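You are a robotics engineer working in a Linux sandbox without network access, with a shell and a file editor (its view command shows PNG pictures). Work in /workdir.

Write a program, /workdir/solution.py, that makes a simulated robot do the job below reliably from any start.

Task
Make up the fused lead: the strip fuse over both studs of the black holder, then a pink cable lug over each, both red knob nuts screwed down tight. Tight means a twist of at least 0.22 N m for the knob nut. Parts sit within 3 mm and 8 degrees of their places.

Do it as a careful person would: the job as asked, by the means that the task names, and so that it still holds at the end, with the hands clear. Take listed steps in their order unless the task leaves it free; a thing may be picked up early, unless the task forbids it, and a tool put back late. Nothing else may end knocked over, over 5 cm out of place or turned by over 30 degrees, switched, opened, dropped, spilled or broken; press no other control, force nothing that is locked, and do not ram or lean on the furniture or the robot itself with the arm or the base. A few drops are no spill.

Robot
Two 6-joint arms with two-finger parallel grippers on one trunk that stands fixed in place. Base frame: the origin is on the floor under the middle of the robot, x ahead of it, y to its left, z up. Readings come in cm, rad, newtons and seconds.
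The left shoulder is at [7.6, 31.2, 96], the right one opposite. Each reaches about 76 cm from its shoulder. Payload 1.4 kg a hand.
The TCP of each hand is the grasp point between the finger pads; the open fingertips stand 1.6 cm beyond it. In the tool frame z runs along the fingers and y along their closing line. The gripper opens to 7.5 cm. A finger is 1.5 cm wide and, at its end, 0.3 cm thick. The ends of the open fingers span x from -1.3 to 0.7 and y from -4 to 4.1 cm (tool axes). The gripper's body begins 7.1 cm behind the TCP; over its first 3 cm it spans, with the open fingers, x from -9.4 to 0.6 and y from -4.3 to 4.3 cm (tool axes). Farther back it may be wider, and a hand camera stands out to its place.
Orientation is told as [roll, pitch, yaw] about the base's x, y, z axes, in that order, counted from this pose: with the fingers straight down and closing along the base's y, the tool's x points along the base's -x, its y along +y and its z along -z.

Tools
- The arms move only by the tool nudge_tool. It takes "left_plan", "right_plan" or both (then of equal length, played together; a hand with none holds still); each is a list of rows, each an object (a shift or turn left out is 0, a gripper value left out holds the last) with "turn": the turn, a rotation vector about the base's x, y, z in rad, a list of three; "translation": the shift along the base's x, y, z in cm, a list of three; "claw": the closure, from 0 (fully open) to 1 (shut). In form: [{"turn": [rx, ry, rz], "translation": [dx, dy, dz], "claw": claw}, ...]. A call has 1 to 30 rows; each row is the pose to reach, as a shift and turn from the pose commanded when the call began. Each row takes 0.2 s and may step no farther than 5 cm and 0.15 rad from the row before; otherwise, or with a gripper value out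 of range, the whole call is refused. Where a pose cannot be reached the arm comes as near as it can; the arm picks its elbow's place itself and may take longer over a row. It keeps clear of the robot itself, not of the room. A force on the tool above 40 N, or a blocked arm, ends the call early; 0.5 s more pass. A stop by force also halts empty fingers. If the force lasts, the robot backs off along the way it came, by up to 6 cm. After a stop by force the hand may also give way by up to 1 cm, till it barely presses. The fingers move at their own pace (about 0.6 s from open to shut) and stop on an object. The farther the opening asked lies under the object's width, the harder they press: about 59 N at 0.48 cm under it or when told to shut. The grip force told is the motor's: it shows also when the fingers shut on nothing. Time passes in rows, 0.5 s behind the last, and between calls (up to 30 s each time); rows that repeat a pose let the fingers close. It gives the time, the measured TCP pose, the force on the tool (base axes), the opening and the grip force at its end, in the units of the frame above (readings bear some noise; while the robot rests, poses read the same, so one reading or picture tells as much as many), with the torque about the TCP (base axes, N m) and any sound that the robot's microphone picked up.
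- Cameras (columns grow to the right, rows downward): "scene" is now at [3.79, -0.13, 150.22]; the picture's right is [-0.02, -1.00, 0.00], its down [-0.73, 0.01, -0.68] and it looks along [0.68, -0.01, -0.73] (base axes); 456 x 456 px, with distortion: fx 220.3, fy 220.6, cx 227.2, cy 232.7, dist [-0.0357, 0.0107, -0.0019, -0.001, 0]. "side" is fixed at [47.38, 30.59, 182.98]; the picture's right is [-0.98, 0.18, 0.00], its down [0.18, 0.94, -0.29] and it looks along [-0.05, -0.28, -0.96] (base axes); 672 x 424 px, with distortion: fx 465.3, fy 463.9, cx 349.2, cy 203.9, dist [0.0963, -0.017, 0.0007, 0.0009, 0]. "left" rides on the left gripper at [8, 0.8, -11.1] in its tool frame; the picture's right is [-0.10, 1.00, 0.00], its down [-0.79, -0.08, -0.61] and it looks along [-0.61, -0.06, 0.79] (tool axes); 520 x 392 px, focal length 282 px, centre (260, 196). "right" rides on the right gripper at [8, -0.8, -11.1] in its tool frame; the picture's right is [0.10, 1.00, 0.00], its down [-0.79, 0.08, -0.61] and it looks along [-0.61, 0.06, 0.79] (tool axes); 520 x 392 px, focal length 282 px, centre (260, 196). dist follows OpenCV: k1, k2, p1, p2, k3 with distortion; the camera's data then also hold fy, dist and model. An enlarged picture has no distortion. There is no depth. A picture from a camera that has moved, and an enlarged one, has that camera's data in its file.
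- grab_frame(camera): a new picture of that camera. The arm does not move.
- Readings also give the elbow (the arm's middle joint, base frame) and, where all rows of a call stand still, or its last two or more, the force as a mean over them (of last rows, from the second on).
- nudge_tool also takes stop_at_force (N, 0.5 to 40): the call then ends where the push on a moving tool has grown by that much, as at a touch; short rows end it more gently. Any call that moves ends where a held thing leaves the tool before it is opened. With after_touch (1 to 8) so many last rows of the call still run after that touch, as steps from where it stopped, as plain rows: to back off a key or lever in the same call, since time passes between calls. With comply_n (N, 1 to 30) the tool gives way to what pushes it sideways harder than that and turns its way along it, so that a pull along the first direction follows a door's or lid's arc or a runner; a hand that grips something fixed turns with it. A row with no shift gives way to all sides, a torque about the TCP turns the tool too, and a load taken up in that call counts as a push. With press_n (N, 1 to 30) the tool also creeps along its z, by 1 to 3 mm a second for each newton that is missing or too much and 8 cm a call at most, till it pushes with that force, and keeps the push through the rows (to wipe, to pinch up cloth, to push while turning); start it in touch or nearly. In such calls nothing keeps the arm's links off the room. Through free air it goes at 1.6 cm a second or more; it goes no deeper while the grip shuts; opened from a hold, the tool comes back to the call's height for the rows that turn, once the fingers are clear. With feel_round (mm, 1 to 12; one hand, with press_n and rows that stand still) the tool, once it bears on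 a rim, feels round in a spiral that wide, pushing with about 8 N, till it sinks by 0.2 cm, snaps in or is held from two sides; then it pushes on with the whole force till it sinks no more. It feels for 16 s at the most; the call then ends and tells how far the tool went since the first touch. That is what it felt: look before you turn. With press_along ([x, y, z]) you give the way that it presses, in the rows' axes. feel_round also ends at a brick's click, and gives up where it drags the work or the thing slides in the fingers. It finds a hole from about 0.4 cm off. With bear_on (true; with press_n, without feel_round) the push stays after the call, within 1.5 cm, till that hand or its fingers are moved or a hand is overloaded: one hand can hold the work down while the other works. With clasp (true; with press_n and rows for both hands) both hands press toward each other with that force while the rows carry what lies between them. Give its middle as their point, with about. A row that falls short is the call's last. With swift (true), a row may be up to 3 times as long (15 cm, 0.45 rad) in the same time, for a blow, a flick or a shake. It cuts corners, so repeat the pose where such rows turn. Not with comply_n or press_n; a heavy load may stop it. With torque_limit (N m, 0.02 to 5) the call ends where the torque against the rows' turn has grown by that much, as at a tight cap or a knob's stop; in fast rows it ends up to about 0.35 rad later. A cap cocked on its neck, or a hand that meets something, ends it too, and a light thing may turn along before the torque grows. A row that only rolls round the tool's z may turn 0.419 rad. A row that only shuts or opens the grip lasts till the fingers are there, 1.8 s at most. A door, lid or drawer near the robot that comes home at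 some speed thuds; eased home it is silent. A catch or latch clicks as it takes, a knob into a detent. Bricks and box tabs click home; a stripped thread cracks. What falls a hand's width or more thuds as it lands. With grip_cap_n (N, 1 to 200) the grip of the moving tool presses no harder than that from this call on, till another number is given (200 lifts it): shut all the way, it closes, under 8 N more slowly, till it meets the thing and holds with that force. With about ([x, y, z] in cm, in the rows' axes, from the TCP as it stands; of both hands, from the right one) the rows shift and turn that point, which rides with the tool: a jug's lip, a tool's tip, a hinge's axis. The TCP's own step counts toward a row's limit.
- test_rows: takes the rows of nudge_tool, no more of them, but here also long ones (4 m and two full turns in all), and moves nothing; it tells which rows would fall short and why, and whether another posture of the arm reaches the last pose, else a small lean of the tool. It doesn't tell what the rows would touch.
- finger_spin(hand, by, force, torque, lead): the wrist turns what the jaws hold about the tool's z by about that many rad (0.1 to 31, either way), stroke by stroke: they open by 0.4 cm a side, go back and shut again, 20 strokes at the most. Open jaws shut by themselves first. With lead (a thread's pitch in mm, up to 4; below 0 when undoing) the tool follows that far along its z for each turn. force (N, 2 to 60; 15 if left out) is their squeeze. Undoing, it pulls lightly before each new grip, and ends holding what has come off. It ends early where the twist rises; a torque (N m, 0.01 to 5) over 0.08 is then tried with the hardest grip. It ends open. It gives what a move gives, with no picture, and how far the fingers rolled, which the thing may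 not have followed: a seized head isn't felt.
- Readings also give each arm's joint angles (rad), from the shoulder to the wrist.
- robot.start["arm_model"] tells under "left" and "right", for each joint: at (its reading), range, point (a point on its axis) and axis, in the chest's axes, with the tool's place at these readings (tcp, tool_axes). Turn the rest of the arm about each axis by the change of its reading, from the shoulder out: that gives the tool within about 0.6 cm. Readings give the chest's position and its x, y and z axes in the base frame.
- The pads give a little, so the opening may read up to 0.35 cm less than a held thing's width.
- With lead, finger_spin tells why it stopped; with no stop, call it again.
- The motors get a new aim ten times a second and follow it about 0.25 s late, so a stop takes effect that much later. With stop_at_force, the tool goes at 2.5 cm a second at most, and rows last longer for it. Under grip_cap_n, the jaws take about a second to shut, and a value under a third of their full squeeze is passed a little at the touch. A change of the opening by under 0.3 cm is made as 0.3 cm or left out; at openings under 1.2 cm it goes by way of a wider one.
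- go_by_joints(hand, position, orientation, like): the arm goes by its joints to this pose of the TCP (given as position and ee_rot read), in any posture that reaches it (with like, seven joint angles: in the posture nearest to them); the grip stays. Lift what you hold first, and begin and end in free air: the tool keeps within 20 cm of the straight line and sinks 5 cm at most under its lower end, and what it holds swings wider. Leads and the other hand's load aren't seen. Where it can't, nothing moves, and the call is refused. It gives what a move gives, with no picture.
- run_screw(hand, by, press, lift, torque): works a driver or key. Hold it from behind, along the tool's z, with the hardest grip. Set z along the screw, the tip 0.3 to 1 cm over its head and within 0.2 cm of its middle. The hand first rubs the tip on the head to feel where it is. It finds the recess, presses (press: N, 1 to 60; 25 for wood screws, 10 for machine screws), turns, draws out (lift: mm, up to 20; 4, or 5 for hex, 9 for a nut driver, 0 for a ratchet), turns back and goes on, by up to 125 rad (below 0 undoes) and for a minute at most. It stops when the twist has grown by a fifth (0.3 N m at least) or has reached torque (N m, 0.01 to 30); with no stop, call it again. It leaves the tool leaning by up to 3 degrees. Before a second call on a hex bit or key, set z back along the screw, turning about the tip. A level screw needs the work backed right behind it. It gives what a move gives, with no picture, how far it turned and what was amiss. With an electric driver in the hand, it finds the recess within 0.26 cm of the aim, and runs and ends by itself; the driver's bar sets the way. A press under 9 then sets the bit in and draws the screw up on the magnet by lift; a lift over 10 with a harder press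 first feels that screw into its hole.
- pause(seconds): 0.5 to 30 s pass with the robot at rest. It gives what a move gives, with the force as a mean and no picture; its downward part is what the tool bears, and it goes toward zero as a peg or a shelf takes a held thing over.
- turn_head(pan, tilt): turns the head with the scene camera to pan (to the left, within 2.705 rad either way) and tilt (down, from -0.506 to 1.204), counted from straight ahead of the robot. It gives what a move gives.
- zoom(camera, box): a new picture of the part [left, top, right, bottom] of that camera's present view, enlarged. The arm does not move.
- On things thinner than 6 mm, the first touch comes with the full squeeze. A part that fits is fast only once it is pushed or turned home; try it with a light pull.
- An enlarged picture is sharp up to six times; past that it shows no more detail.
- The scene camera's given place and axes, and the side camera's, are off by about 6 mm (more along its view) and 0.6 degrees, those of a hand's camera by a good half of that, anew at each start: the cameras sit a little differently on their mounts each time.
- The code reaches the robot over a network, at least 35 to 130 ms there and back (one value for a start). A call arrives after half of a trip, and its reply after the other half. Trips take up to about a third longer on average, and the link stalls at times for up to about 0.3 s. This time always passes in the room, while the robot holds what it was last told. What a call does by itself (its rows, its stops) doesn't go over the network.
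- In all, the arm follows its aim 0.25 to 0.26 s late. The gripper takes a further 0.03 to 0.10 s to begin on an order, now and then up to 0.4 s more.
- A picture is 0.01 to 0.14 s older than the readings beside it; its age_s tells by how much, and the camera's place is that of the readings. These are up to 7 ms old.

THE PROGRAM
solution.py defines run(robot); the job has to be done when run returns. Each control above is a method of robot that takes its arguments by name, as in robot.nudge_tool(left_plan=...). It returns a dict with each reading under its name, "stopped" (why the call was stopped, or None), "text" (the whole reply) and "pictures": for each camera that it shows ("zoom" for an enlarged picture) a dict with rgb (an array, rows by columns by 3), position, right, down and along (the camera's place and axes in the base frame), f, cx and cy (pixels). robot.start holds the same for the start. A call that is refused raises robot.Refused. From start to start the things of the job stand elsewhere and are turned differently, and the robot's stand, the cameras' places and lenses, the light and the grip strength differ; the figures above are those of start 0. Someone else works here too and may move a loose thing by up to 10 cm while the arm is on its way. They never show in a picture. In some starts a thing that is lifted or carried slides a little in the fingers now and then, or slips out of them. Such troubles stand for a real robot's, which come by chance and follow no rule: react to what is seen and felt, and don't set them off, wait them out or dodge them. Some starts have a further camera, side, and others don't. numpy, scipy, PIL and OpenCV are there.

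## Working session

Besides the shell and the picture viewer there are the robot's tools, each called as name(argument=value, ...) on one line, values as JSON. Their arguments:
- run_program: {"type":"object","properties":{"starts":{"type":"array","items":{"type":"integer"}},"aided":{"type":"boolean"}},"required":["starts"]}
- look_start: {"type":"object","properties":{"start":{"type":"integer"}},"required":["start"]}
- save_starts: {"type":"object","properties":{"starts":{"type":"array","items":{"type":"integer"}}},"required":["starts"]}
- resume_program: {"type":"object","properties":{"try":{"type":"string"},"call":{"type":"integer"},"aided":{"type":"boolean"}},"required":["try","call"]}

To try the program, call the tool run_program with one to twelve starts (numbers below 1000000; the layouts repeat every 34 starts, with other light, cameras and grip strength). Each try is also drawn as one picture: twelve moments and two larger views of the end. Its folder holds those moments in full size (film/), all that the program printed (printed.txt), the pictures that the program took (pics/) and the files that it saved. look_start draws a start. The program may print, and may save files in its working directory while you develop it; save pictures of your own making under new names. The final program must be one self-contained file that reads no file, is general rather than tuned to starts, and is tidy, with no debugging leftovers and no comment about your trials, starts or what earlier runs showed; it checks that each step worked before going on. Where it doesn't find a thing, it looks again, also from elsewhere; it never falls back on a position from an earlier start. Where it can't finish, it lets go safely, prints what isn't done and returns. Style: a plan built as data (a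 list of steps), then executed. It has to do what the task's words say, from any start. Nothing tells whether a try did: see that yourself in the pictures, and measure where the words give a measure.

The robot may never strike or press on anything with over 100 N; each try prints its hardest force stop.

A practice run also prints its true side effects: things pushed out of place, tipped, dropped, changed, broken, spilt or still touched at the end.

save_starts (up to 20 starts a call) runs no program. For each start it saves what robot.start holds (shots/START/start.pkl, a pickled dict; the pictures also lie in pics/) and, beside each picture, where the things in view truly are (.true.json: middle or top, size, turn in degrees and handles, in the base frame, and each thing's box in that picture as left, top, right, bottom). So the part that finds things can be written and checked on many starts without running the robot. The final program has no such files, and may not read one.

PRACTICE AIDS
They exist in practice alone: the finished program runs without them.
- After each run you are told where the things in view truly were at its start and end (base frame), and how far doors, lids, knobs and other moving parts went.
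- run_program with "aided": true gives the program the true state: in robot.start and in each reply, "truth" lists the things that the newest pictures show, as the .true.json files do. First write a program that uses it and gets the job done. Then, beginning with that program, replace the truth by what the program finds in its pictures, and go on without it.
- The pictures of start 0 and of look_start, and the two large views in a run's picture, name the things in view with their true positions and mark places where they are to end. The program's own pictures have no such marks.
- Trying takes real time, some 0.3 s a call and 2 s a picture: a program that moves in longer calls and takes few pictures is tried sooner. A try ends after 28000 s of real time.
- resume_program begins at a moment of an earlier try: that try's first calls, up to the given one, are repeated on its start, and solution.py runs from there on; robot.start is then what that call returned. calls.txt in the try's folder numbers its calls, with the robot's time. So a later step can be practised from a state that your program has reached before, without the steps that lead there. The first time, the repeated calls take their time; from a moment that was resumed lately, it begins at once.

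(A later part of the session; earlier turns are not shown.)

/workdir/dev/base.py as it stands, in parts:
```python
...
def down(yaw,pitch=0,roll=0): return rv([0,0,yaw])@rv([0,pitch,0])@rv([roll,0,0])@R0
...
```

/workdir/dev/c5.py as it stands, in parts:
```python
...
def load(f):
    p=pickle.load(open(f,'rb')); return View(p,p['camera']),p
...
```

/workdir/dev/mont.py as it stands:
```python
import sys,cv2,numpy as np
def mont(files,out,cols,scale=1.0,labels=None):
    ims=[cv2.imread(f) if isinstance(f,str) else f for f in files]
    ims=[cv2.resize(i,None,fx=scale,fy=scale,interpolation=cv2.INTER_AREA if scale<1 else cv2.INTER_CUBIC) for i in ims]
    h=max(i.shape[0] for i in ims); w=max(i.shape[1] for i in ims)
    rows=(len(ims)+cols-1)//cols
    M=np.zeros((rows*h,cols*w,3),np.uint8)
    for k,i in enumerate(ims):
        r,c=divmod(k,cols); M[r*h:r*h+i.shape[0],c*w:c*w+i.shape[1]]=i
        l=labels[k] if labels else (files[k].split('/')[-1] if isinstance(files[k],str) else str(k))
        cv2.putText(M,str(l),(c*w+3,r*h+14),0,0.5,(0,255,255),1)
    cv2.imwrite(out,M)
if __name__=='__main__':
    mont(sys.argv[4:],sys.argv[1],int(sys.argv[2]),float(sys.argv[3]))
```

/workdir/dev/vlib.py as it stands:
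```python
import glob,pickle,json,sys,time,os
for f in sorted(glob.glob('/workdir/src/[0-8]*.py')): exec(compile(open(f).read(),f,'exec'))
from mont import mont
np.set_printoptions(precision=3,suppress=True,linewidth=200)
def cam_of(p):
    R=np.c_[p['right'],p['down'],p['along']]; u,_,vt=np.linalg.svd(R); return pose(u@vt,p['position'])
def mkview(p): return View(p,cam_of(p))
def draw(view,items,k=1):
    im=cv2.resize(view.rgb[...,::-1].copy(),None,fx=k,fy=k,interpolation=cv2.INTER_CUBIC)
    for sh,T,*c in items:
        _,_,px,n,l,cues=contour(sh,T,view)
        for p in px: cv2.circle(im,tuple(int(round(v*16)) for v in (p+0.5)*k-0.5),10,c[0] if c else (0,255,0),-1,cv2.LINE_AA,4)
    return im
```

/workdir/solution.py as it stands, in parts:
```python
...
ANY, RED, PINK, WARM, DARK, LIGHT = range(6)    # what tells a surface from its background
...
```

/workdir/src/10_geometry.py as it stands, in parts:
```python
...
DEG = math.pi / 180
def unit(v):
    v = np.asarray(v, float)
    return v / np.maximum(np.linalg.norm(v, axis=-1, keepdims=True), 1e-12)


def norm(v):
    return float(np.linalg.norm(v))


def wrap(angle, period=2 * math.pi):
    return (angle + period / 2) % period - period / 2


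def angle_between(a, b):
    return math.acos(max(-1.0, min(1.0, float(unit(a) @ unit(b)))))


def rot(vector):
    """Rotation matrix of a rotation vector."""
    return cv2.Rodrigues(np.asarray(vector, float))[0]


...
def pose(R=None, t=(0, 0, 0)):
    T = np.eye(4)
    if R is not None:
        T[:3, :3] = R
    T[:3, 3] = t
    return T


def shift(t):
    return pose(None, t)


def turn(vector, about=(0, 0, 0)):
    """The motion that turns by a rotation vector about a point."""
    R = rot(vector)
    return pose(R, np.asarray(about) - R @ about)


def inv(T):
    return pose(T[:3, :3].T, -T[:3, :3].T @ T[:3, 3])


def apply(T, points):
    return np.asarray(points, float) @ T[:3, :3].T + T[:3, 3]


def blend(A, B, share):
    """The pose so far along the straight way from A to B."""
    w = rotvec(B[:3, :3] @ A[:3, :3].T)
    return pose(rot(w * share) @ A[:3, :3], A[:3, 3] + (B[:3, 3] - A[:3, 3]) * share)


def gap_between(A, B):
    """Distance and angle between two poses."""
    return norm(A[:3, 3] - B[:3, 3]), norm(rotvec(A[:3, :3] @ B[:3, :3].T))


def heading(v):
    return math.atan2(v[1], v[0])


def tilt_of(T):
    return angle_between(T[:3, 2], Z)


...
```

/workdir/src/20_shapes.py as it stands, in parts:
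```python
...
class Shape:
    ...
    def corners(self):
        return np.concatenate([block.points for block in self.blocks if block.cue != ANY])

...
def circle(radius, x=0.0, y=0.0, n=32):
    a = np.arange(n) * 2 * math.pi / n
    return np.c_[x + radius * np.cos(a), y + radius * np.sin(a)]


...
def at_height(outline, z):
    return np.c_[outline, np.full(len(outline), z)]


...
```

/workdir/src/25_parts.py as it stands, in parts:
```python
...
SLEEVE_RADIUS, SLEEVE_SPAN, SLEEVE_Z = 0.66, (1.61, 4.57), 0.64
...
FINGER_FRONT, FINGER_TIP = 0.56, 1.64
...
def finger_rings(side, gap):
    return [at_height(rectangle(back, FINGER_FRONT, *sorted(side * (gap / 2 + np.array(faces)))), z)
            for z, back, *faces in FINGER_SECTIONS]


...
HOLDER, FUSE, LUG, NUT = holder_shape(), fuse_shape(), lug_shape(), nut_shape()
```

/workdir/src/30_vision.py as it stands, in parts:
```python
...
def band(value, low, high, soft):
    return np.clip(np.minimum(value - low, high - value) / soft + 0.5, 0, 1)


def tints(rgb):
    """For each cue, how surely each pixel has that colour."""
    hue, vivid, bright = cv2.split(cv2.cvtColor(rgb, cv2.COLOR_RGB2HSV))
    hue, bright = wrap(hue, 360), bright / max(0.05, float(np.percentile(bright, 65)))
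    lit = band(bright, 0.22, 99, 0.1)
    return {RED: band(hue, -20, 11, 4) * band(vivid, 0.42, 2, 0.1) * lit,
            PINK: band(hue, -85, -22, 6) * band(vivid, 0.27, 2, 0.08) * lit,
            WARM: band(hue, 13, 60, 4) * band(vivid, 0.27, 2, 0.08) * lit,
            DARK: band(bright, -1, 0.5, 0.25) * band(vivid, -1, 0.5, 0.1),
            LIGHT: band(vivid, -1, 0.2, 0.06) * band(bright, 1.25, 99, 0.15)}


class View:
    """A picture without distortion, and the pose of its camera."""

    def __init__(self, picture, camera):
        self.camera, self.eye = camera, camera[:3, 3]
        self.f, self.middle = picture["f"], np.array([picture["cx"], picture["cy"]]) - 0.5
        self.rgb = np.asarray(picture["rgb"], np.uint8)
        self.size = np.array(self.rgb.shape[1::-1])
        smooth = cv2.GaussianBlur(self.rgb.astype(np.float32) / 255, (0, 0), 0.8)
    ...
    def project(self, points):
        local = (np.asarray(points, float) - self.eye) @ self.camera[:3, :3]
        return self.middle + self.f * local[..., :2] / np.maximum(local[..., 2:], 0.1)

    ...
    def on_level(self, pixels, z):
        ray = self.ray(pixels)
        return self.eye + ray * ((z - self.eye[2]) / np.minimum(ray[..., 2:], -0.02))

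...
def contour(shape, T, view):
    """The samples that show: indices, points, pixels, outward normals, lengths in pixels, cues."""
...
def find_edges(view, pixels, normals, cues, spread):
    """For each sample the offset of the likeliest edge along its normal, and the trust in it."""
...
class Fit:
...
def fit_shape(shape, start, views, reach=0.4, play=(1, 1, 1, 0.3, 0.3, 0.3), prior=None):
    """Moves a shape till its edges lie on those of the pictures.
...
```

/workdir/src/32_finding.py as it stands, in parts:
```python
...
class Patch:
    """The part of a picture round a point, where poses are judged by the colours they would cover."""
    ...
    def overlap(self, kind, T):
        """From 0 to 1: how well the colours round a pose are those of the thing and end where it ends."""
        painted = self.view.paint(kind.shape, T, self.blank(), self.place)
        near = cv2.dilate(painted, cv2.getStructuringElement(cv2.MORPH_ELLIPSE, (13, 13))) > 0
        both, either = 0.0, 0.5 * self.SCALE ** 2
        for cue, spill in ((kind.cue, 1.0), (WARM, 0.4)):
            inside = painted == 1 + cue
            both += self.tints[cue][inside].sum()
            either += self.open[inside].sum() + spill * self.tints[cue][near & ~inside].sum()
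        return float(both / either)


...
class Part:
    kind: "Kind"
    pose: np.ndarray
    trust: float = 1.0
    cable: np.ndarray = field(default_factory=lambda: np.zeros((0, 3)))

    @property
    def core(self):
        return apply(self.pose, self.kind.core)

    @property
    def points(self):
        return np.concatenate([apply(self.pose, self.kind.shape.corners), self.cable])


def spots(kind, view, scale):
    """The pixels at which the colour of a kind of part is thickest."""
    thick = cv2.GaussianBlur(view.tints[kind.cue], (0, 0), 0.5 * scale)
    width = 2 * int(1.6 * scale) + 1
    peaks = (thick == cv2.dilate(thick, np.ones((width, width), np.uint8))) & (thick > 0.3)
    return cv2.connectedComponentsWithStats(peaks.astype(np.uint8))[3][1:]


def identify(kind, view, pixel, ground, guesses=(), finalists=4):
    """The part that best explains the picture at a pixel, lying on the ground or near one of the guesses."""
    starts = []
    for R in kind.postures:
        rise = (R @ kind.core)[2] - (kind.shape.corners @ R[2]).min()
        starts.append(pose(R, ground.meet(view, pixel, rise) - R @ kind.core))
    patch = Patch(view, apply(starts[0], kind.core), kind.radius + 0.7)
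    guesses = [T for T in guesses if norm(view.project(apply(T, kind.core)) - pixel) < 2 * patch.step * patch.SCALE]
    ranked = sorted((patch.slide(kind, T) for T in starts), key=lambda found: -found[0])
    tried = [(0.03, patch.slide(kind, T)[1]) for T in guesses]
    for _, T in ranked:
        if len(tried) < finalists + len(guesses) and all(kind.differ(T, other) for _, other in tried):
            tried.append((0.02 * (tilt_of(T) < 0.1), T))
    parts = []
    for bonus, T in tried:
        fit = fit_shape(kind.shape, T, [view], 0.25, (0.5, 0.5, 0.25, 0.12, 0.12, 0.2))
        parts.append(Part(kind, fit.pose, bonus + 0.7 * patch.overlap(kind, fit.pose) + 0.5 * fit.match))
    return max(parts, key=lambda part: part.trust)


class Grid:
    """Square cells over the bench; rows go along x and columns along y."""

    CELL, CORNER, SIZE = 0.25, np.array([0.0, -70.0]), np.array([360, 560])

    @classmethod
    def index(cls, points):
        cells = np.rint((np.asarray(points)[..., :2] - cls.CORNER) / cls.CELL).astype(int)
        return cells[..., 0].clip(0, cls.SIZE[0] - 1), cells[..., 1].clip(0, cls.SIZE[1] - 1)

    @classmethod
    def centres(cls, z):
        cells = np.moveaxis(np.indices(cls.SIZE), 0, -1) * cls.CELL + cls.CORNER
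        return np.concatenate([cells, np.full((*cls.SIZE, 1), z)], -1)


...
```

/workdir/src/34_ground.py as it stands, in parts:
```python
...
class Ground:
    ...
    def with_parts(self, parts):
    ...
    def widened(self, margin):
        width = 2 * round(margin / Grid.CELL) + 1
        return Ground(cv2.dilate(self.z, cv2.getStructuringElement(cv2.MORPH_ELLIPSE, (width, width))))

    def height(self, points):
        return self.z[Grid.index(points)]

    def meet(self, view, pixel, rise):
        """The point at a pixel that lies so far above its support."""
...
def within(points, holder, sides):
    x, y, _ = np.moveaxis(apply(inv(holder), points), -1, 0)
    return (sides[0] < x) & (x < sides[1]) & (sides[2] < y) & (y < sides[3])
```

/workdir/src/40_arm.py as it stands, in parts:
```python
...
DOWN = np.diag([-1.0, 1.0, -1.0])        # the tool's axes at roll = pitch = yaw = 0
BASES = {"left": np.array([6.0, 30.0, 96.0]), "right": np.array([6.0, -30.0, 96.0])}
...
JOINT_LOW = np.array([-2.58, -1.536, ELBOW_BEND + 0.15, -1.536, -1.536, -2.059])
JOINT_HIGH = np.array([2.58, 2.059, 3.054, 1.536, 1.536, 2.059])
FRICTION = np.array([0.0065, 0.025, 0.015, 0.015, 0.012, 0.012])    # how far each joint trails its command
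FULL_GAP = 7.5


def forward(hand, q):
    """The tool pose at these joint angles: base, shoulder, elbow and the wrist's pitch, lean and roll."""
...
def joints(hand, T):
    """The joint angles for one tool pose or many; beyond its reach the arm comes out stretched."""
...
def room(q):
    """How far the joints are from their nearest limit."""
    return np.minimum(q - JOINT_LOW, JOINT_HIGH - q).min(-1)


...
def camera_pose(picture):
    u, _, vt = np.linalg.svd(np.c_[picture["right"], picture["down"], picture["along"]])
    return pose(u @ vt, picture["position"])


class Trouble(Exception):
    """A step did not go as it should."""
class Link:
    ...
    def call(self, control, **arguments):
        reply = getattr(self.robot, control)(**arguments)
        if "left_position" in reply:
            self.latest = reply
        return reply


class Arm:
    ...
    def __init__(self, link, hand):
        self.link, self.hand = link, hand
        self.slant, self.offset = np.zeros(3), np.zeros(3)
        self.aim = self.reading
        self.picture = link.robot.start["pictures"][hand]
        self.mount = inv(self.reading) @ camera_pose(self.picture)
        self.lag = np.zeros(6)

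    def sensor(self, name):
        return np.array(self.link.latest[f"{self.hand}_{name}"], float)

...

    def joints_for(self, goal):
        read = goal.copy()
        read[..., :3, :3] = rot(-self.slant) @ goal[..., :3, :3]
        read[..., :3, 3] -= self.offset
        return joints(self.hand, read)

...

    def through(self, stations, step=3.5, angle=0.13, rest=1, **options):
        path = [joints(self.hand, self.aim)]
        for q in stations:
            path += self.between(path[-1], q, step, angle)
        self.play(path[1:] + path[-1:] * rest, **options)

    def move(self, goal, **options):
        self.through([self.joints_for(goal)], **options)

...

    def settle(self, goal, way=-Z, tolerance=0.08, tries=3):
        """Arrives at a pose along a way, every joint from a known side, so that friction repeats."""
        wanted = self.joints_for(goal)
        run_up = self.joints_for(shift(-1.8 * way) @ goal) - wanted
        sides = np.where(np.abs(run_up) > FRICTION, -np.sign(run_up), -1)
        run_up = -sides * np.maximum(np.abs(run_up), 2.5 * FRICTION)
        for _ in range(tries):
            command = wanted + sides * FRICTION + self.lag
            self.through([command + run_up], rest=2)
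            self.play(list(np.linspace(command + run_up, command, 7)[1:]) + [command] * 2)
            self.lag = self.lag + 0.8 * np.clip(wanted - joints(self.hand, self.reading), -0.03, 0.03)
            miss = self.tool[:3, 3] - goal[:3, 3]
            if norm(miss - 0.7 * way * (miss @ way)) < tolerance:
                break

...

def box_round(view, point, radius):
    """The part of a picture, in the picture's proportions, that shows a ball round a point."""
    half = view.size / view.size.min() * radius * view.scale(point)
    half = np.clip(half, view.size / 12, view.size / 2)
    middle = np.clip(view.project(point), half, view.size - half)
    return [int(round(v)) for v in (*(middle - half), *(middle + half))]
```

View /tmp/m.png

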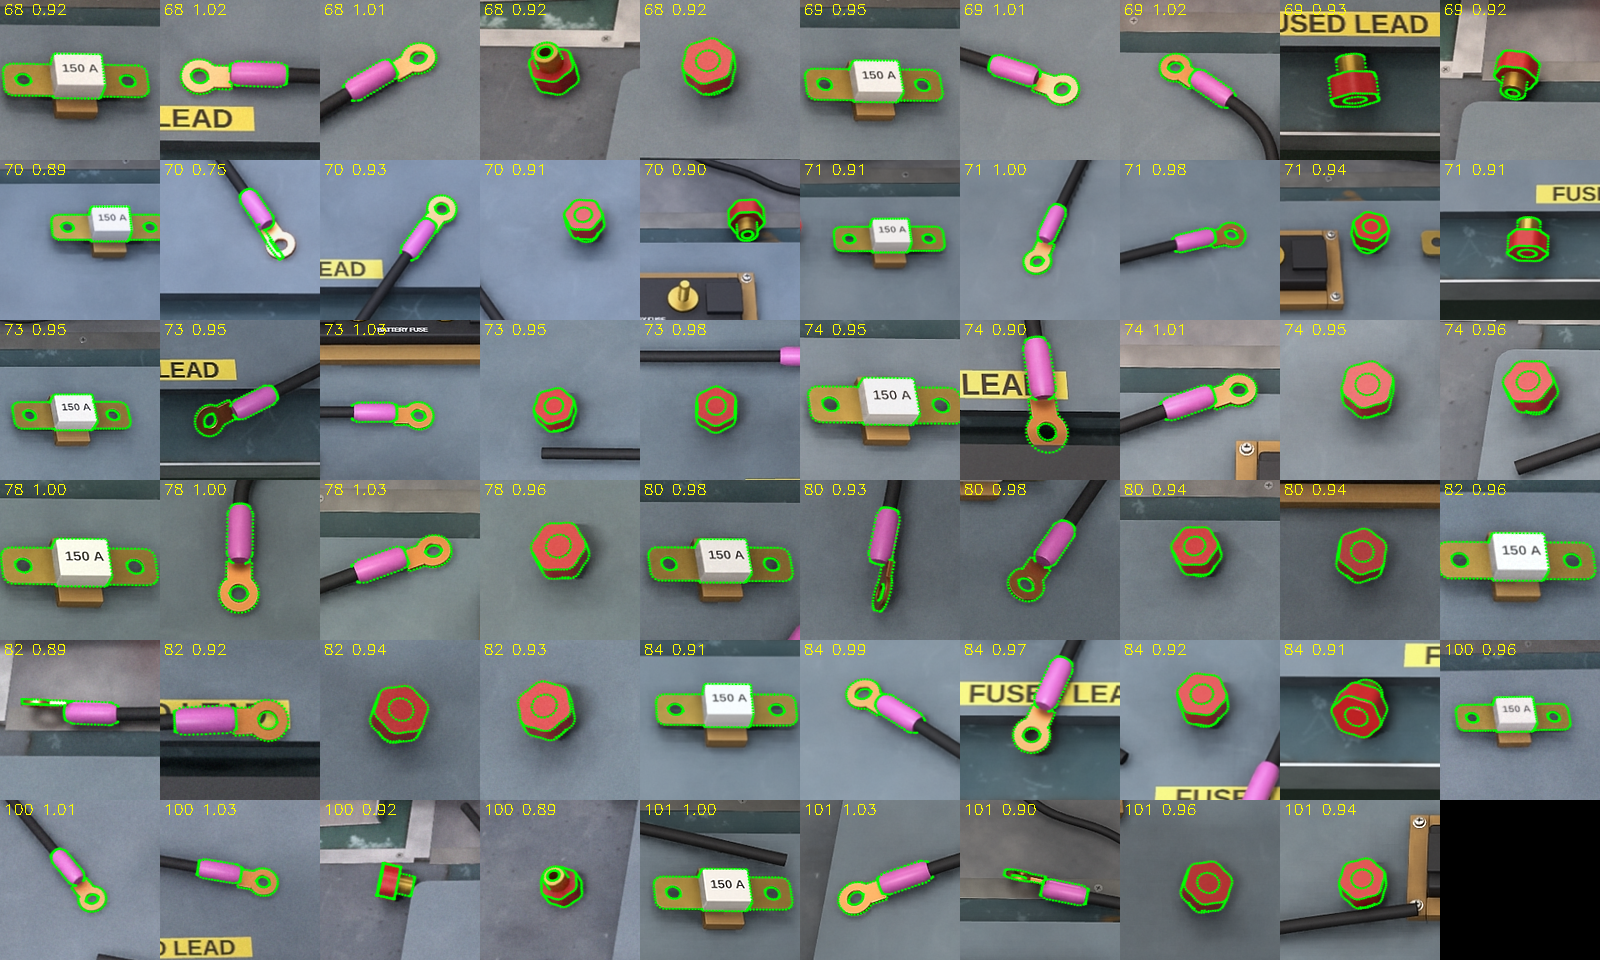

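View /tmp/m2.png

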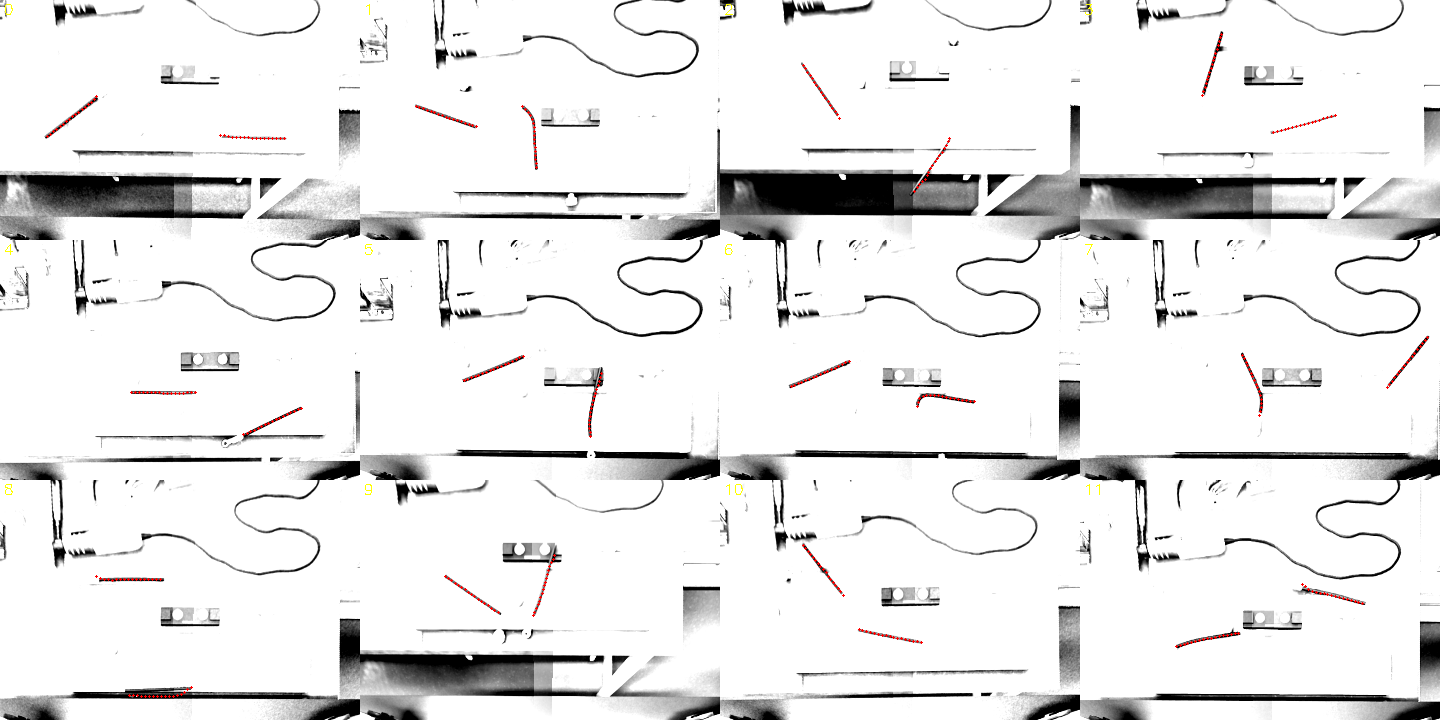

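```bash
cd /workdir && python3 - <<'EOF'
p='src/30_vision.py'; s=open(p).read()
a=s.index('    hue, bright = wrap(hue, 360)'); b=s.index('class View')
s=s[:a]+'''    hue, bright = wrap(hue, 360), bright / max(0.05, float(np.percentile(bright, 80)))
    lit, light = band(bright, 0.18, 99, 0.1), band(vivid, -1, 0.3, 0.06) * band(bright, 1.3, 99, 0.2)
    return {RED: band(hue, -20, 11, 4) * band(vivid, 0.42, 2, 0.1) * lit,
            PINK: band(hue, -85, -22, 6) * band(vivid, 0.27, 2, 0.08) * lit,
            WARM: np.maximum(band(hue, 13, 60, 4) * band(vivid, 0.27, 2, 0.08) * lit, 0.7 * light),
            DARK: band(bright, -1, 0.55, 0.5) * band(vivid, -1, 0.5, 0.1),
            LIGHT: light * band(vivid, -1, 0.2, 0.06)}


'''+s[b:]
open(p,'w').write(s)
p='src/32_finding.py'; s=open(p).read()
s=s.replace("self.tints[cue][near & ~inside].sum()","self.tints[cue][near & (painted == 0)].sum()")
a=s.index('def spots'); b=s.index('class Grid')
s=s[:a]+'''def spots(kind, view, scale):
    """The pixels at which the colour of a kind of part is thickest."""
    thick = cv2.GaussianBlur(view.tints[kind.cue], (0, 0), 0.5 * scale)
    width = 2 * int(1.6 * scale) + 1
    peaks = (thick == cv2.dilate(thick, np.ones((width, width), np.uint8))) & (thick > kind.thickness)
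    return list(cv2.connectedComponentsWithStats(peaks.astype(np.uint8))[3][1:])


def best_fit(kind, patch, starts, play, reach=0.25):
    """The part that fits best from these starts, each of which comes with a bonus."""
    parts = []
    for bonus, T in starts:
        fit = fit_shape(kind.shape, T, [patch.view], reach, play)
        parts.append(Part(kind, fit.pose, bonus + 0.7 * patch.overlap(kind, fit.pose) + 0.5 * fit.match))
    return max(parts, key=lambda part: part.trust)


def identify(kind, view, pixel, ground, guesses=(), finalists=4):
    """The part that best explains the picture at a pixel, lying on the ground or like one of the guesses."""
    lying = []
    for R in kind.postures:
        rise = (R @ kind.core)[2] - (kind.shape.corners @ R[2]).min()
        lying.append(pose(R, ground.meet(view, pixel, rise) - R @ kind.core))
    patch, starts = Patch(view, apply(lying[0], kind.core), kind.radius + 0.7), []
    for T in guesses:
        core = apply(T, kind.core)
        if norm(view.project(core) - pixel) < 2.5 * view.scale(core):
            starts.append((0.03, patch.slide(kind, shift(view.on_level(pixel, core[2]) - core) @ T)[1]))
    wanted = len(starts) + finalists
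    for _, T in sorted((patch.slide(kind, T) for T in lying), key=lambda found: -found[0]):
        if len(starts) < wanted and all(kind.differ(T, other) for _, other in starts):
            starts.append((0.02 * (tilt_of(T) < 0.1), T))
    return best_fit(kind, patch, starts, (0.5, 0.5, 0.25, 0.12, 0.12, 0.2))


def find_holder(view, guess, doubt):
    """Fits the holder to a picture in which it may lie so many cm from the guess."""
    count, scale = round(doubt / 0.6), view.scale(guess[:3, 3])
    starts = []
    for steps in itertools.product(range(-count, count + 1), repeat=2):
        T = shift(view.camera[:3, :2] @ steps * 0.6) @ guess
        _, _, pixels, normals, lengths, cues = contour(HOLDER, T, view)
        if len(pixels) > 10:
            starts.append((find_edges(view, pixels, normals, cues, 0.3 * scale)[1] @ lengths / lengths.sum(), T))
    starts = [T for _, T in sorted(starts, key=lambda start: -start[0])[:4]]
    play = np.array([1, 1, 1, 0.06, 0.06, 0.06]) * np.clip(doubt, 0.5, 1)
    fits = [fit_shape(HOLDER, T, [view], min(doubt, 0.5), play, guess) for T in starts]
    return max(fits, key=lambda fit: fit.match, default=Fit(guess, 0.0, 0.0))


'''+s[b:]
open(p,'w').write(s)
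EOF
cat > src/36_kinds.py <<'EOF'
# ---------------------------------------------------------------- the kinds of part, and how each is gripped

def turns(axis, degrees):
    return [rot(a * DEG * axis) for a in degrees]


def products(outer, inner):
    return [A @ B for A in outer for B in inner]


def grips(point, closing, approach, pitches, depth, shrink=0.0):
    """Tool poses, pitched about the closing line, whose fingertips reach so deep past a point."""
    found = []
    for R, pitch in zip(turns(closing, pitches), pitches):
        way = R @ approach
        past = depth - shrink * abs(math.sin(pitch * DEG))
        found.append(pose(np.c_[np.cross(closing, way), closing, way], point + (past - FINGER_TIP) * way))
    return found


@dataclass(eq=False)
class Kind:
    name: str
    count: int
    shape: Shape
    cue: int
    thickness: float    # how much of its colour makes a spot worth a closer look
    core: np.ndarray    # the middle of the coloured body
    radius: float       # how far the part reaches from there
    order: int          # its symmetry about z
    postures: list      # how it may lie
    falls: list         # how it may be let go, and how it then comes to lie
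    widths: tuple       # the least and the most that the jaws read on it
    grips: list         # tool poses in its frame, each with the cost of fitting the part from it

    def __post_init__(self):
        self.spins = np.array([pose(R) for R in turns(Z, np.arange(self.order) * 360 / self.order)])
        self.tools = np.array([tool for tools, _ in self.grips for tool in tools])
        self.fit_costs = np.array([cost for tools, cost in self.grips for _ in tools])
        self.opening = self.widths[1] + 1.0

    def differ(self, A, B):
        """Whether two poses are more than small variants of each other."""
        spin = abs(wrap(heading((A[:3, :3].T @ B[:3, :3])[:, 0]), 2 * math.pi / self.order))
        return angle_between(A[:3, 2], B[:3, 2]) > 0.4 or spin > 0.25


def falls(axis, pairs):
    return [turns(axis, pair) for pair in pairs]


NEVER = math.inf
PITCHES = range(-40, 31, 10)
FUSE_CORE, LUG_CORE, NUT_CORE = np.array([(0, 0, 0.6), (3.1, 0, SLEEVE_Z), (0, 0, 1.78)])

FUSES = Kind(
    "fuse", 1, FUSE, LIGHT, 0.55, FUSE_CORE, 4.4, 2,
    postures=products(turns(Z, range(0, 360, 12)), turns(Y, (0, 90, 180))),
    falls=falls(Y, [(0, 0), (40, 0), (90, 90), (130, 90)]), widths=(1.0, 3.0),
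    grips=[(grips(FUSE_CORE, Y, -Z, PITCHES, 0.25, 0.5), 0.0), (grips(FUSE_CORE, X, -Z, PITCHES, 0.4, 0.4), 0.6),
           (grips(FUSE_CORE, X, Z, PITCHES, 0.3, 0.4), NEVER)]
    + [(grips(FUSE_CORE - 0.07 * Z, side * Z, X, PITCHES, 0.4, 0.4), NEVER) for side in (1, -1)])

LUGS = Kind(
    "lug", 2, LUG, PINK, 0.3, LUG_CORE, 4.2, 1,
    postures=products(turns(Z, range(0, 360, 12)), turns(X, (0, 35, -35, 70, -70, 110, -110, 140, -140, 180))),
    falls=falls(X, [(0, 0), (25, 0), (-25, 0), (65, 65), (-65, -65), (100, 100), (-100, -100)]), widths=(0.95, 1.45),
    grips=[(grips(LUG_CORE, side * R[:, 1], -R[:, 2], PITCHES, 0.42, 0.3), cost)
           for R in turns(X, range(0, 360, 12)) for side, cost in ((1, 0.0), (-1, 8.0))])

NUTS = Kind(
    "nut", 2, NUT, RED, 0.3, NUT_CORE, 2.0, 6,
    postures=products(turns(Z, (0, 20, 40)), turns(X, (0, 180)))
    + products(turns(Z, range(0, 360, 15)), turns(X, (63, 90))),
    falls=falls(X, [(0, 0), (12, 0), (90, 90), (102, 90)]), widths=(2.2, 3.0),
    grips=[(grips(NUT_CORE, R[:, 1], -Z, range(-180, 180, 9), 0.45), cost)
           for R, cost in zip(turns(Z, (0, 30)), (0.0, 0.5))])

KINDS = (FUSES, LUGS, NUTS)


EOF
cat > src/50_planning.py <<'EOF'
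# ---------------------------------------------------------------- choosing grips

def hand_points(closed, opened):
    """Points on the fingers' ends, and on the rest of the hand, in the tool frame."""
    def outline(gap, sections, count):
        rings = np.array([finger_rings(side, gap)[i] for side in (-1, 1) for i in sections])
        return np.linspace(rings[:, [0, 3]], rings[:, [1, 2]], count).reshape(-1, 3)

    def lattice(*spans):
        return np.array(list(itertools.product(*(np.linspace(*span) for span in spans))))

    ends = np.concatenate([outline(closed, [0], 2), outline(opened, [0], 2), outline(opened, [1, 2], 3)])
    rest = np.concatenate([outline(opened, [3, 4], 4), lattice((-9.4, 0.6, 5), (-5.5, 5.5, 5), (-7.1, -7.1, 1)),
                           lattice((-9.4, 0.6, 2), (-5.5, 5.5, 2), (-18, -11, 2)),
                           lattice((6.5, 9.5, 2), (-2.2, 2.2, 3), (-12.6, -9.6, 2))])
    return ends, rest


def spread(tools, points):
    return points @ tools[..., :3, :3].swapaxes(-1, -2) + tools[..., None, :3, 3]


class Obstacles:
    """What a hand must keep off, and what it had better keep off."""

    MARGIN = 0.6    # over the ground, for all of the hand but the fingers' ends

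    def __init__(self, fixed, loose):
        self.loose = fixed.with_parts(loose)
        self.layers = [(fixed.widened(0.25), fixed.widened(1.25)), (self.loose.widened(0.25), self.loose.widened(1.25)),
                       (self.loose.widened(0.75), self.loose.widened(2.5))]

    def overlaps(self, tools, hand):
        """How deep each tool pose is in fixed things, in loose things, and in their surroundings."""
        ends, rest = (spread(tools, points) for points in hand)
        at_ends, at_rest = Grid.index(ends), Grid.index(rest)
        return [np.maximum((fine.z[at_ends] - ends[..., 2]).max(-1),
                           (coarse.z[at_rest] + self.MARGIN - rest[..., 2]).max(-1)).clip(0)
                for fine, coarse in self.layers]


def tool_costs(arms, tools, obstacles, hand, allowance=0.3):
    """The cost of each tool pose for each arm, and how far the pose has to be raised."""
    flat = tools.reshape(-1, 4, 4)
    costs, raises = np.full((len(arms), len(flat)), NEVER), np.zeros(len(flat))
    steep = np.flatnonzero(flat[:, 2, 2] < -math.cos(56 * DEG))
    for chosen in np.array_split(steep, 1 + len(steep) // 4000):
        some = flat[chosen]
        fixed, loose, close = obstacles.overlaps(some, hand)
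        cost = (1.2 * np.arccos(-some[:, 2, 2].clip(-1, 1)) ** 2 + 3 * some[:, 2, 1] ** 2 + 1.5 * fixed
                + (loose > fixed + 0.1) * (4 + loose) + 0.5 * (close > loose + 0.2))
        cost[fixed > allowance], raises[chosen] = NEVER, fixed
        for row, arm in zip(costs, arms):
            spare = np.minimum(room(arm.joints_for(some)), room(arm.joints_for(shift(3.5 * Z) @ some)))
            row[chosen] = cost + arm.misgivings(some) + np.where(spare > 0.05, 0.04 / spare.clip(0.05), NEVER)
    return costs.reshape(len(arms), *tools.shape[:-2]), raises.reshape(tools.shape[:-2])


def grip_costs(arms, kind, poses, obstacles, allowance=0.3):
    """Costs by arm, pose of the part, its spin and the grip."""
    tools = np.array(poses)[:, None, None] @ (kind.spins[:, None] @ kind.tools)
    return tool_costs(arms, tools, obstacles, hand_points(kind.widths[1] - 0.4, kind.opening), allowance)


@dataclass
class Move:
    """One pick and one putting down."""
    part: Part
    arm: "Arm"
    grip: np.ndarray    # the tool's pose in the part's frame
    goal: np.ndarray    # the part's pose when it is let go
    fits: bool          # whether that is its place on the holder
    cost: float         # of this move and those that have to follow


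def resting_places(kind, obstacles, holder):
    """Free places on the front of the pallet: pairs of the pose when let go and the pose at rest."""
    clear = obstacles.loose.widened(1.5)
    outline = at_height(circle(1.5, n=8), 0) if kind is NUTS else np.r_[kind.shape.corners[::8], [kind.core]]
    if kind is LUGS:
        outline = np.r_[outline, np.arange(5, 22)[:, None] * X]
    places = []
    for R in turns(Z, range(0, 360, 30)):
        free = []
        for x, y in itertools.product((-8, -11, -14), range(-24, 25, 4)):
            at = apply(holder, (x, y, 0))
            points = at + (outline - kind.core) @ R.T
            if (clear.height(points).max() < PALLET_TOP + 0.1 and within(points, holder, (-19, -5.5, -36, 36)).all()
                    and obstacles.layers[2][1].height(at) < PALLET_TOP + 0.1):
                free.append((abs(at[0] - 36) + 0.3 * abs(abs(at[1]) - 12), at))
        kept = []
        for _, at in sorted(free, key=lambda place: place[0]):
            if len(kept) < 4 and all(norm(at - other) > 7 for other in kept):
                kept.append(at)
        for at, pair in itertools.product(kept, kind.falls):
            places.append([pose(R @ P, at - (R @ P @ kind.core) * (1, 1, 0) - (kind.shape.corners @ P[2]).min() * Z)
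                           for P in pair])
    return places


def plan_move(part, seats, arms, obstacles, at_seat, holder, may_fit=True):
    """The first move of the cheapest way to get a part onto one of its seats, by way of resting places if need be.

    seats are pairs of a pose and its cost; at_seat are the obstacles that will stand round them.
    """
    kind, regrip = part.kind, 2.0
    now = grip_costs(arms, kind, [part.pose], obstacles)[0][:, 0]
    fitting = grip_costs(arms, kind, [shift(0.2 * Z) @ seat for seat, _ in seats], at_seat)[0]
    if kind is NUTS:    # the hand goes on to give it a sixth of a turn
        fitting = (fitting + np.roll(fitting, 1, 2)) / 2
    fitting = fitting + kind.fit_costs + np.array([cost for _, cost in seats])[:, None, None]
    goals, ends, raises = [seat for seat, _ in seats], fitting, np.zeros(fitting.shape[1:])
    if not may_fit or (now.min(1) + fitting.min((1, 2))).min() > regrip + 0.5:
        places = resting_places(kind, obstacles, holder)
        if places:
            let_go, at_rest = zip(*places)
            putting, lifts = grip_costs(arms, kind, let_go, obstacles, 0.9)
            putting += np.array([0.6 * (A[2, 2] != B[2, 2]) + 0.3 * tilt_of(A) for A, B in places])[:, None, None]
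            taking, onward = grip_costs(arms, kind, at_rest, obstacles)[0].min(2), fitting.min((1, 2))
            for _ in range(3):
                worth = (taking + onward[:, None]).min((0, 2)).clip(None, 40) + regrip
                onward = np.minimum(onward, (putting.min(2) + worth[:, None]).min(1))
            goals, raises = goals + list(let_go), np.concatenate([raises, lifts])
            ends = np.concatenate([fitting if may_fit else fitting + NEVER, putting + worth[:, None, None]], 1)
        elif not may_fit:
            return None
    total = now.min(1) + ends.min((1, 2))
    a, k = np.unravel_index(total.argmin(), total.shape)
    if total[a, k] == NEVER:
        return None
    spin = kind.spins[now[a, :, k].argmin()]
    g, s = np.unravel_index(ends[a, :, :, k].argmin(), ends.shape[1:3])
    goal = shift(raises[g, s, k] * Z) @ goals[g] @ kind.spins[s] @ inv(spin)
    return Move(part, arms[a], spin @ kind.tools[k], goal, bool(g < len(seats)), float(total[a, k]))


EOF
python3 - <<'EOF'
p='/workdir/src/40_arm.py'; s=open(p).read()
s=s.replace('''        reply = getattr(self.robot, control)(**arguments)
''','''        try:
            reply = getattr(self.robot, control)(**arguments)
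        except self.robot.Refused as refusal:
            raise Trouble(f"{control} was refused: {refusal}") from refusal
''')
s=s.replace('''        self.lag = np.zeros(6)
''','''        self.lag = np.zeros(6)
        self.failures = []    # tool poses at which something went wrong
        self.side = 1 if hand == "left" else -1
''')
s=s.replace('''    def joints_for(self, goal):''','''    @property
    def aimed(self):
        return pose(rot(self.slant) @ self.aim[:3, :3], self.aim[:3, 3] + self.offset)

    @property
    def holds(self):
        return self.gap > 0.4 and self.sensor("gripper_force") > 5

    def misgivings(self, tools):
        """A cost for poses that are like one that failed."""
        return sum(1.5 * (np.linalg.norm(tools[:, :3, 3] - T[:3, 3], axis=1) < 2.5)
                   * (np.sum(tools[:, :3, :3] * T[:3, :3], (1, 2)) > 2.9) for T in self.failures)

    def joints_for(self, goal):''')
a=s.index('    def move(self'); b=s.index('    def settle')
s=s[:a]+'''    def raised(self, T, level):
        """Joint angles for a pose lifted to a level, and drawn in as far as the arm needs."""
        T = shift(max(0.0, level - T[2, 3]) * Z) @ T
        inward = unit((BASES[self.hand] - T[:3, 3]) * (1, 1, 0))
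        options = self.joints_for(np.array([shift(d * inward) @ T for d in np.arange(0, 12, 0.5)]))
        return np.clip(options[np.argmax(options[:, 2] > JOINT_LOW[2] + 0.08)], JOINT_LOW + 0.02, JOINT_HIGH - 0.02)

    def travel(self, goal, level=CARRY_LEVEL, **options):
        """Goes up to a level, across, and down to a pose."""
        distance, angle = gap_between(self.aimed, goal)
        stations = []
        if distance > 4 or angle > 0.3:
            for q in np.linspace(self.raised(self.aimed, level), self.raised(goal, level), 7):
                T = forward(self.hand, q)
                stations.append(self.raised(pose(rot(self.slant) @ T[:3, :3], T[:3, 3] + self.offset), level))
        self.through(stations + [self.raised(goal, 0)], **options)

    def park(self, resync=False):
        """Stands the hand aside, out of the scene camera's way; a resync also makes the commanded pose known."""
        rpy, place = [0.0, 0.0, self.side * 1.25], [15.0, self.side * 57.0, 102.0]
        parked = pose(rot(rpy) @ DOWN, place)
        if gap_between(self.aim, parked)[0] > 1:
            self.travel(pose(rot(self.slant) @ parked[:3, :3], parked[:3, 3] + self.offset), 96)
        if resync:
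            self.link.call("go_by_joints", hand=self.hand, position=place, orientation=rpy)
            self.aim, self.lag = parked, np.zeros(6)

    def slide(self, motion, step=0.5, **options):
        """Applies a motion, given in true coordinates, to the commanded pose along a straight way."""
        start = self.aimed
        end = motion @ start
        count = 1 + int(gap_between(start, end)[0] / 2)
        self.through([self.raised(blend(start, end, (i + 1) / count), 0) for i in range(count)], step, **options)

    def orbit(self, tool, centre, first, last, gap=None, rest=1, **options):
        """Takes a tool pose round a vertical axis from one angle to another; the jaws move before that."""
        angles = np.linspace(first, last, 2 + int(abs(last - first) / 0.12))
        path = self.joints_for(np.array([turn(a * Z, centre) @ tool for a in angles]))
        path += FRICTION * np.clip(np.gradient(path, axis=0) / 0.004, -1, 1)
        self.through(list(path), angle=0.145, rest=rest, wait=0 if gap is None else 2, gap=gap, **options)

'''+s[b:]
s=s.replace('''    def through(self, stations, step=3.5, angle=0.13, rest=1, **options):
        path = [joints(self.hand, self.aim)]
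''','''    def through(self, stations, step=3.5, angle=0.13, wait=0, rest=1, **options):
        """Passes through sets of joint angles, standing still for some rows before and after."""
        path = [joints(self.hand, self.aim)] * (1 + wait)
''')
s=s.replace("FULL_GAP = 7.5\n","FULL_GAP = 7.5\nCARRY_LEVEL = 92.0\n")
s=s.replace('''def box_round(''','''class Head:
    """The scene camera."""

    def __init__(self, link):
        self.link, self.whole = link, None

    def aim(self, tilt):
        self.link.call("turn_head", pan=0.0, tilt=tilt)
        picture = self.link.call("grab_frame", camera="scene")["pictures"]["scene"]
        self.whole = View(picture, camera_pose(picture))

    def look(self, point, radius):
        box = box_round(self.whole, np.asarray(point, float), radius)
        picture = self.link.call("zoom", camera="scene", box=box)["pictures"]["zoom"]
        view = View(picture, camera_pose(picture))
        view.cover.append((ROBOT_PLATE, np.eye(4)))
        return view


def box_round(''')
open(p,'w').write(s)
EOF
sed -i 's/print(.   .,k.name,\*o)/print("   ",k.name,*[x for x in o if float(x[-4:])>.5],len(o))/' dev/t4.py && python3 dev/t4.py 2>&1 | grep -v -e '^    lug' -e '^    nut' | head -50
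```

```text
68 holder [0.75 0.25] [0.653 0.372] -0.8 0.56 0.5
    fuse (56,-22)0.97 5
69 holder [0.  0.5] [0.136 0.366] -0.4 0.67 0.6
    fuse (45,-27)0.99 5
70 holder [ 1. -2.] [ 1.587 -1.793] -0.0 0.51 0.5
    fuse (57,-25)0.90 5
       lug 0 77 0.78 0.42
71 holder [ 0.25 -0.5 ] [ 0.455 -0.485] 0.3 0.6 0.5
    fuse (56,-23)0.96 (37,2)0.65 6
73 holder [-1.   0.5] [-0.91   0.496] 0.3 0.67 0.5
    fuse (44,-27)0.97 1
74 holder [ 0.25 -0.5 ] [ 0.3   -0.416] -0.8 0.67 0.5
    fuse (49,21)0.53 (40,-28)0.97 6
78 holder [0.25 0.  ] [ 0.179 -0.052] -0.6 0.68 0.6
    fuse (40,-22)1.01 9
   none {'name': 'knob nut', 'centre': [17.5, -10.8, 79.3], 'size': [2.9, 2.9, 2.4], 'yaw': 95.0, 'tilt': 90, 'foot_top_z': [77.5, 81.2]}
80 holder [0.25 0.  ] [0.194 0.004] -0.4 0.56 0.6
    fuse (40,-27)0.99 6
82 holder [0.5  0.25] [0.344 0.425] -0.3 0.49 0.6
    fuse (40,-22)0.97 7
84 holder [ 1.25 -0.25] [ 1.242 -0.186] -0.1 0.5 0.6
    fuse (56,-18)0.96 21
100 holder [0.25 0.25] [0.371 0.309] 0.9 0.7 0.6
    fuse (46,-22)0.97 1
101 holder [-0.5  -0.25] [-0.482 -0.177] -0.3 0.69 0.6
    fuse (39,-22)1.00 8
```

```bash
cd /workdir && wc -l src/*.py
cat > /tmp/a.py <<'EOF'
import sys; sys.path.insert(0,'/workdir/dev')
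from vlib import *
D=pickle.load(open('/workdir/runs/020_start70/survey.pkl','rb'))
t,p=[z for z in D['zooms'] if z[0]['name']=='crimped ring lug' and z[0]['tilt']==0][0]
v=mkview(p); px=spots(LUGS,v,13)[0].astype(int); c=(slice(px[1]-40,px[1]+70),slice(px[0]-40,px[0]+70))
h=cv2.cvtColor(p['rgb'].astype(np.float32)/255,cv2.COLOR_RGB2HSV); print(np.percentile(h[...,2],80), h[px[1]+36,px[0]+10:px[0]+44:3].round(2).tolist())
mont([p['rgb'][c][...,::-1].copy()]+[cv2.cvtColor((v.tints[k][c]*255).astype(np.uint8),8) for k in (WARM,LIGHT,PINK)],'/tmp/m.png',4,2)
EOF
python3 /tmp/a.py
```

```text
   13 src/00_head.py
   82 src/10_geometry.py
  106 src/20_shapes.py
   96 src/25_parts.py
  145 src/30_vision.py
  171 src/32_finding.py
   63 src/34_ground.py
   81 src/36_kinds.py
  257 src/40_arm.py
  136 src/50_planning.py
 1150 total
0.7137255 [[15.0, 0.05999999865889549, 0.8500000238418579], [66.66999816894531, 0.03999999910593033, 0.9599999785423279], [31.579999923706055, 0.07999999821186066, 0.9700000286102295], [354.0, 0.20000000298023224, 0.4000000059604645], [243.3300018310547, 0.12999999523162842, 0.550000011920929], [234.5500030517578, 0.15000000596046448, 0.5600000023841858], [249.47000122070312, 0.14000000059604645, 0.550000011920929], [21.81999969482422, 0.12999999523162842, 0.6700000166893005], [60.0, 0.029999999329447746, 0.9599999785423279], [30.0, 0.07000000029802322, 0.9800000190734863], [292.5, 0.05999999865889549, 0.49000000953674316], [222.35000610351562, 0.20000000298023224, 0.6499999761581421]]
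```

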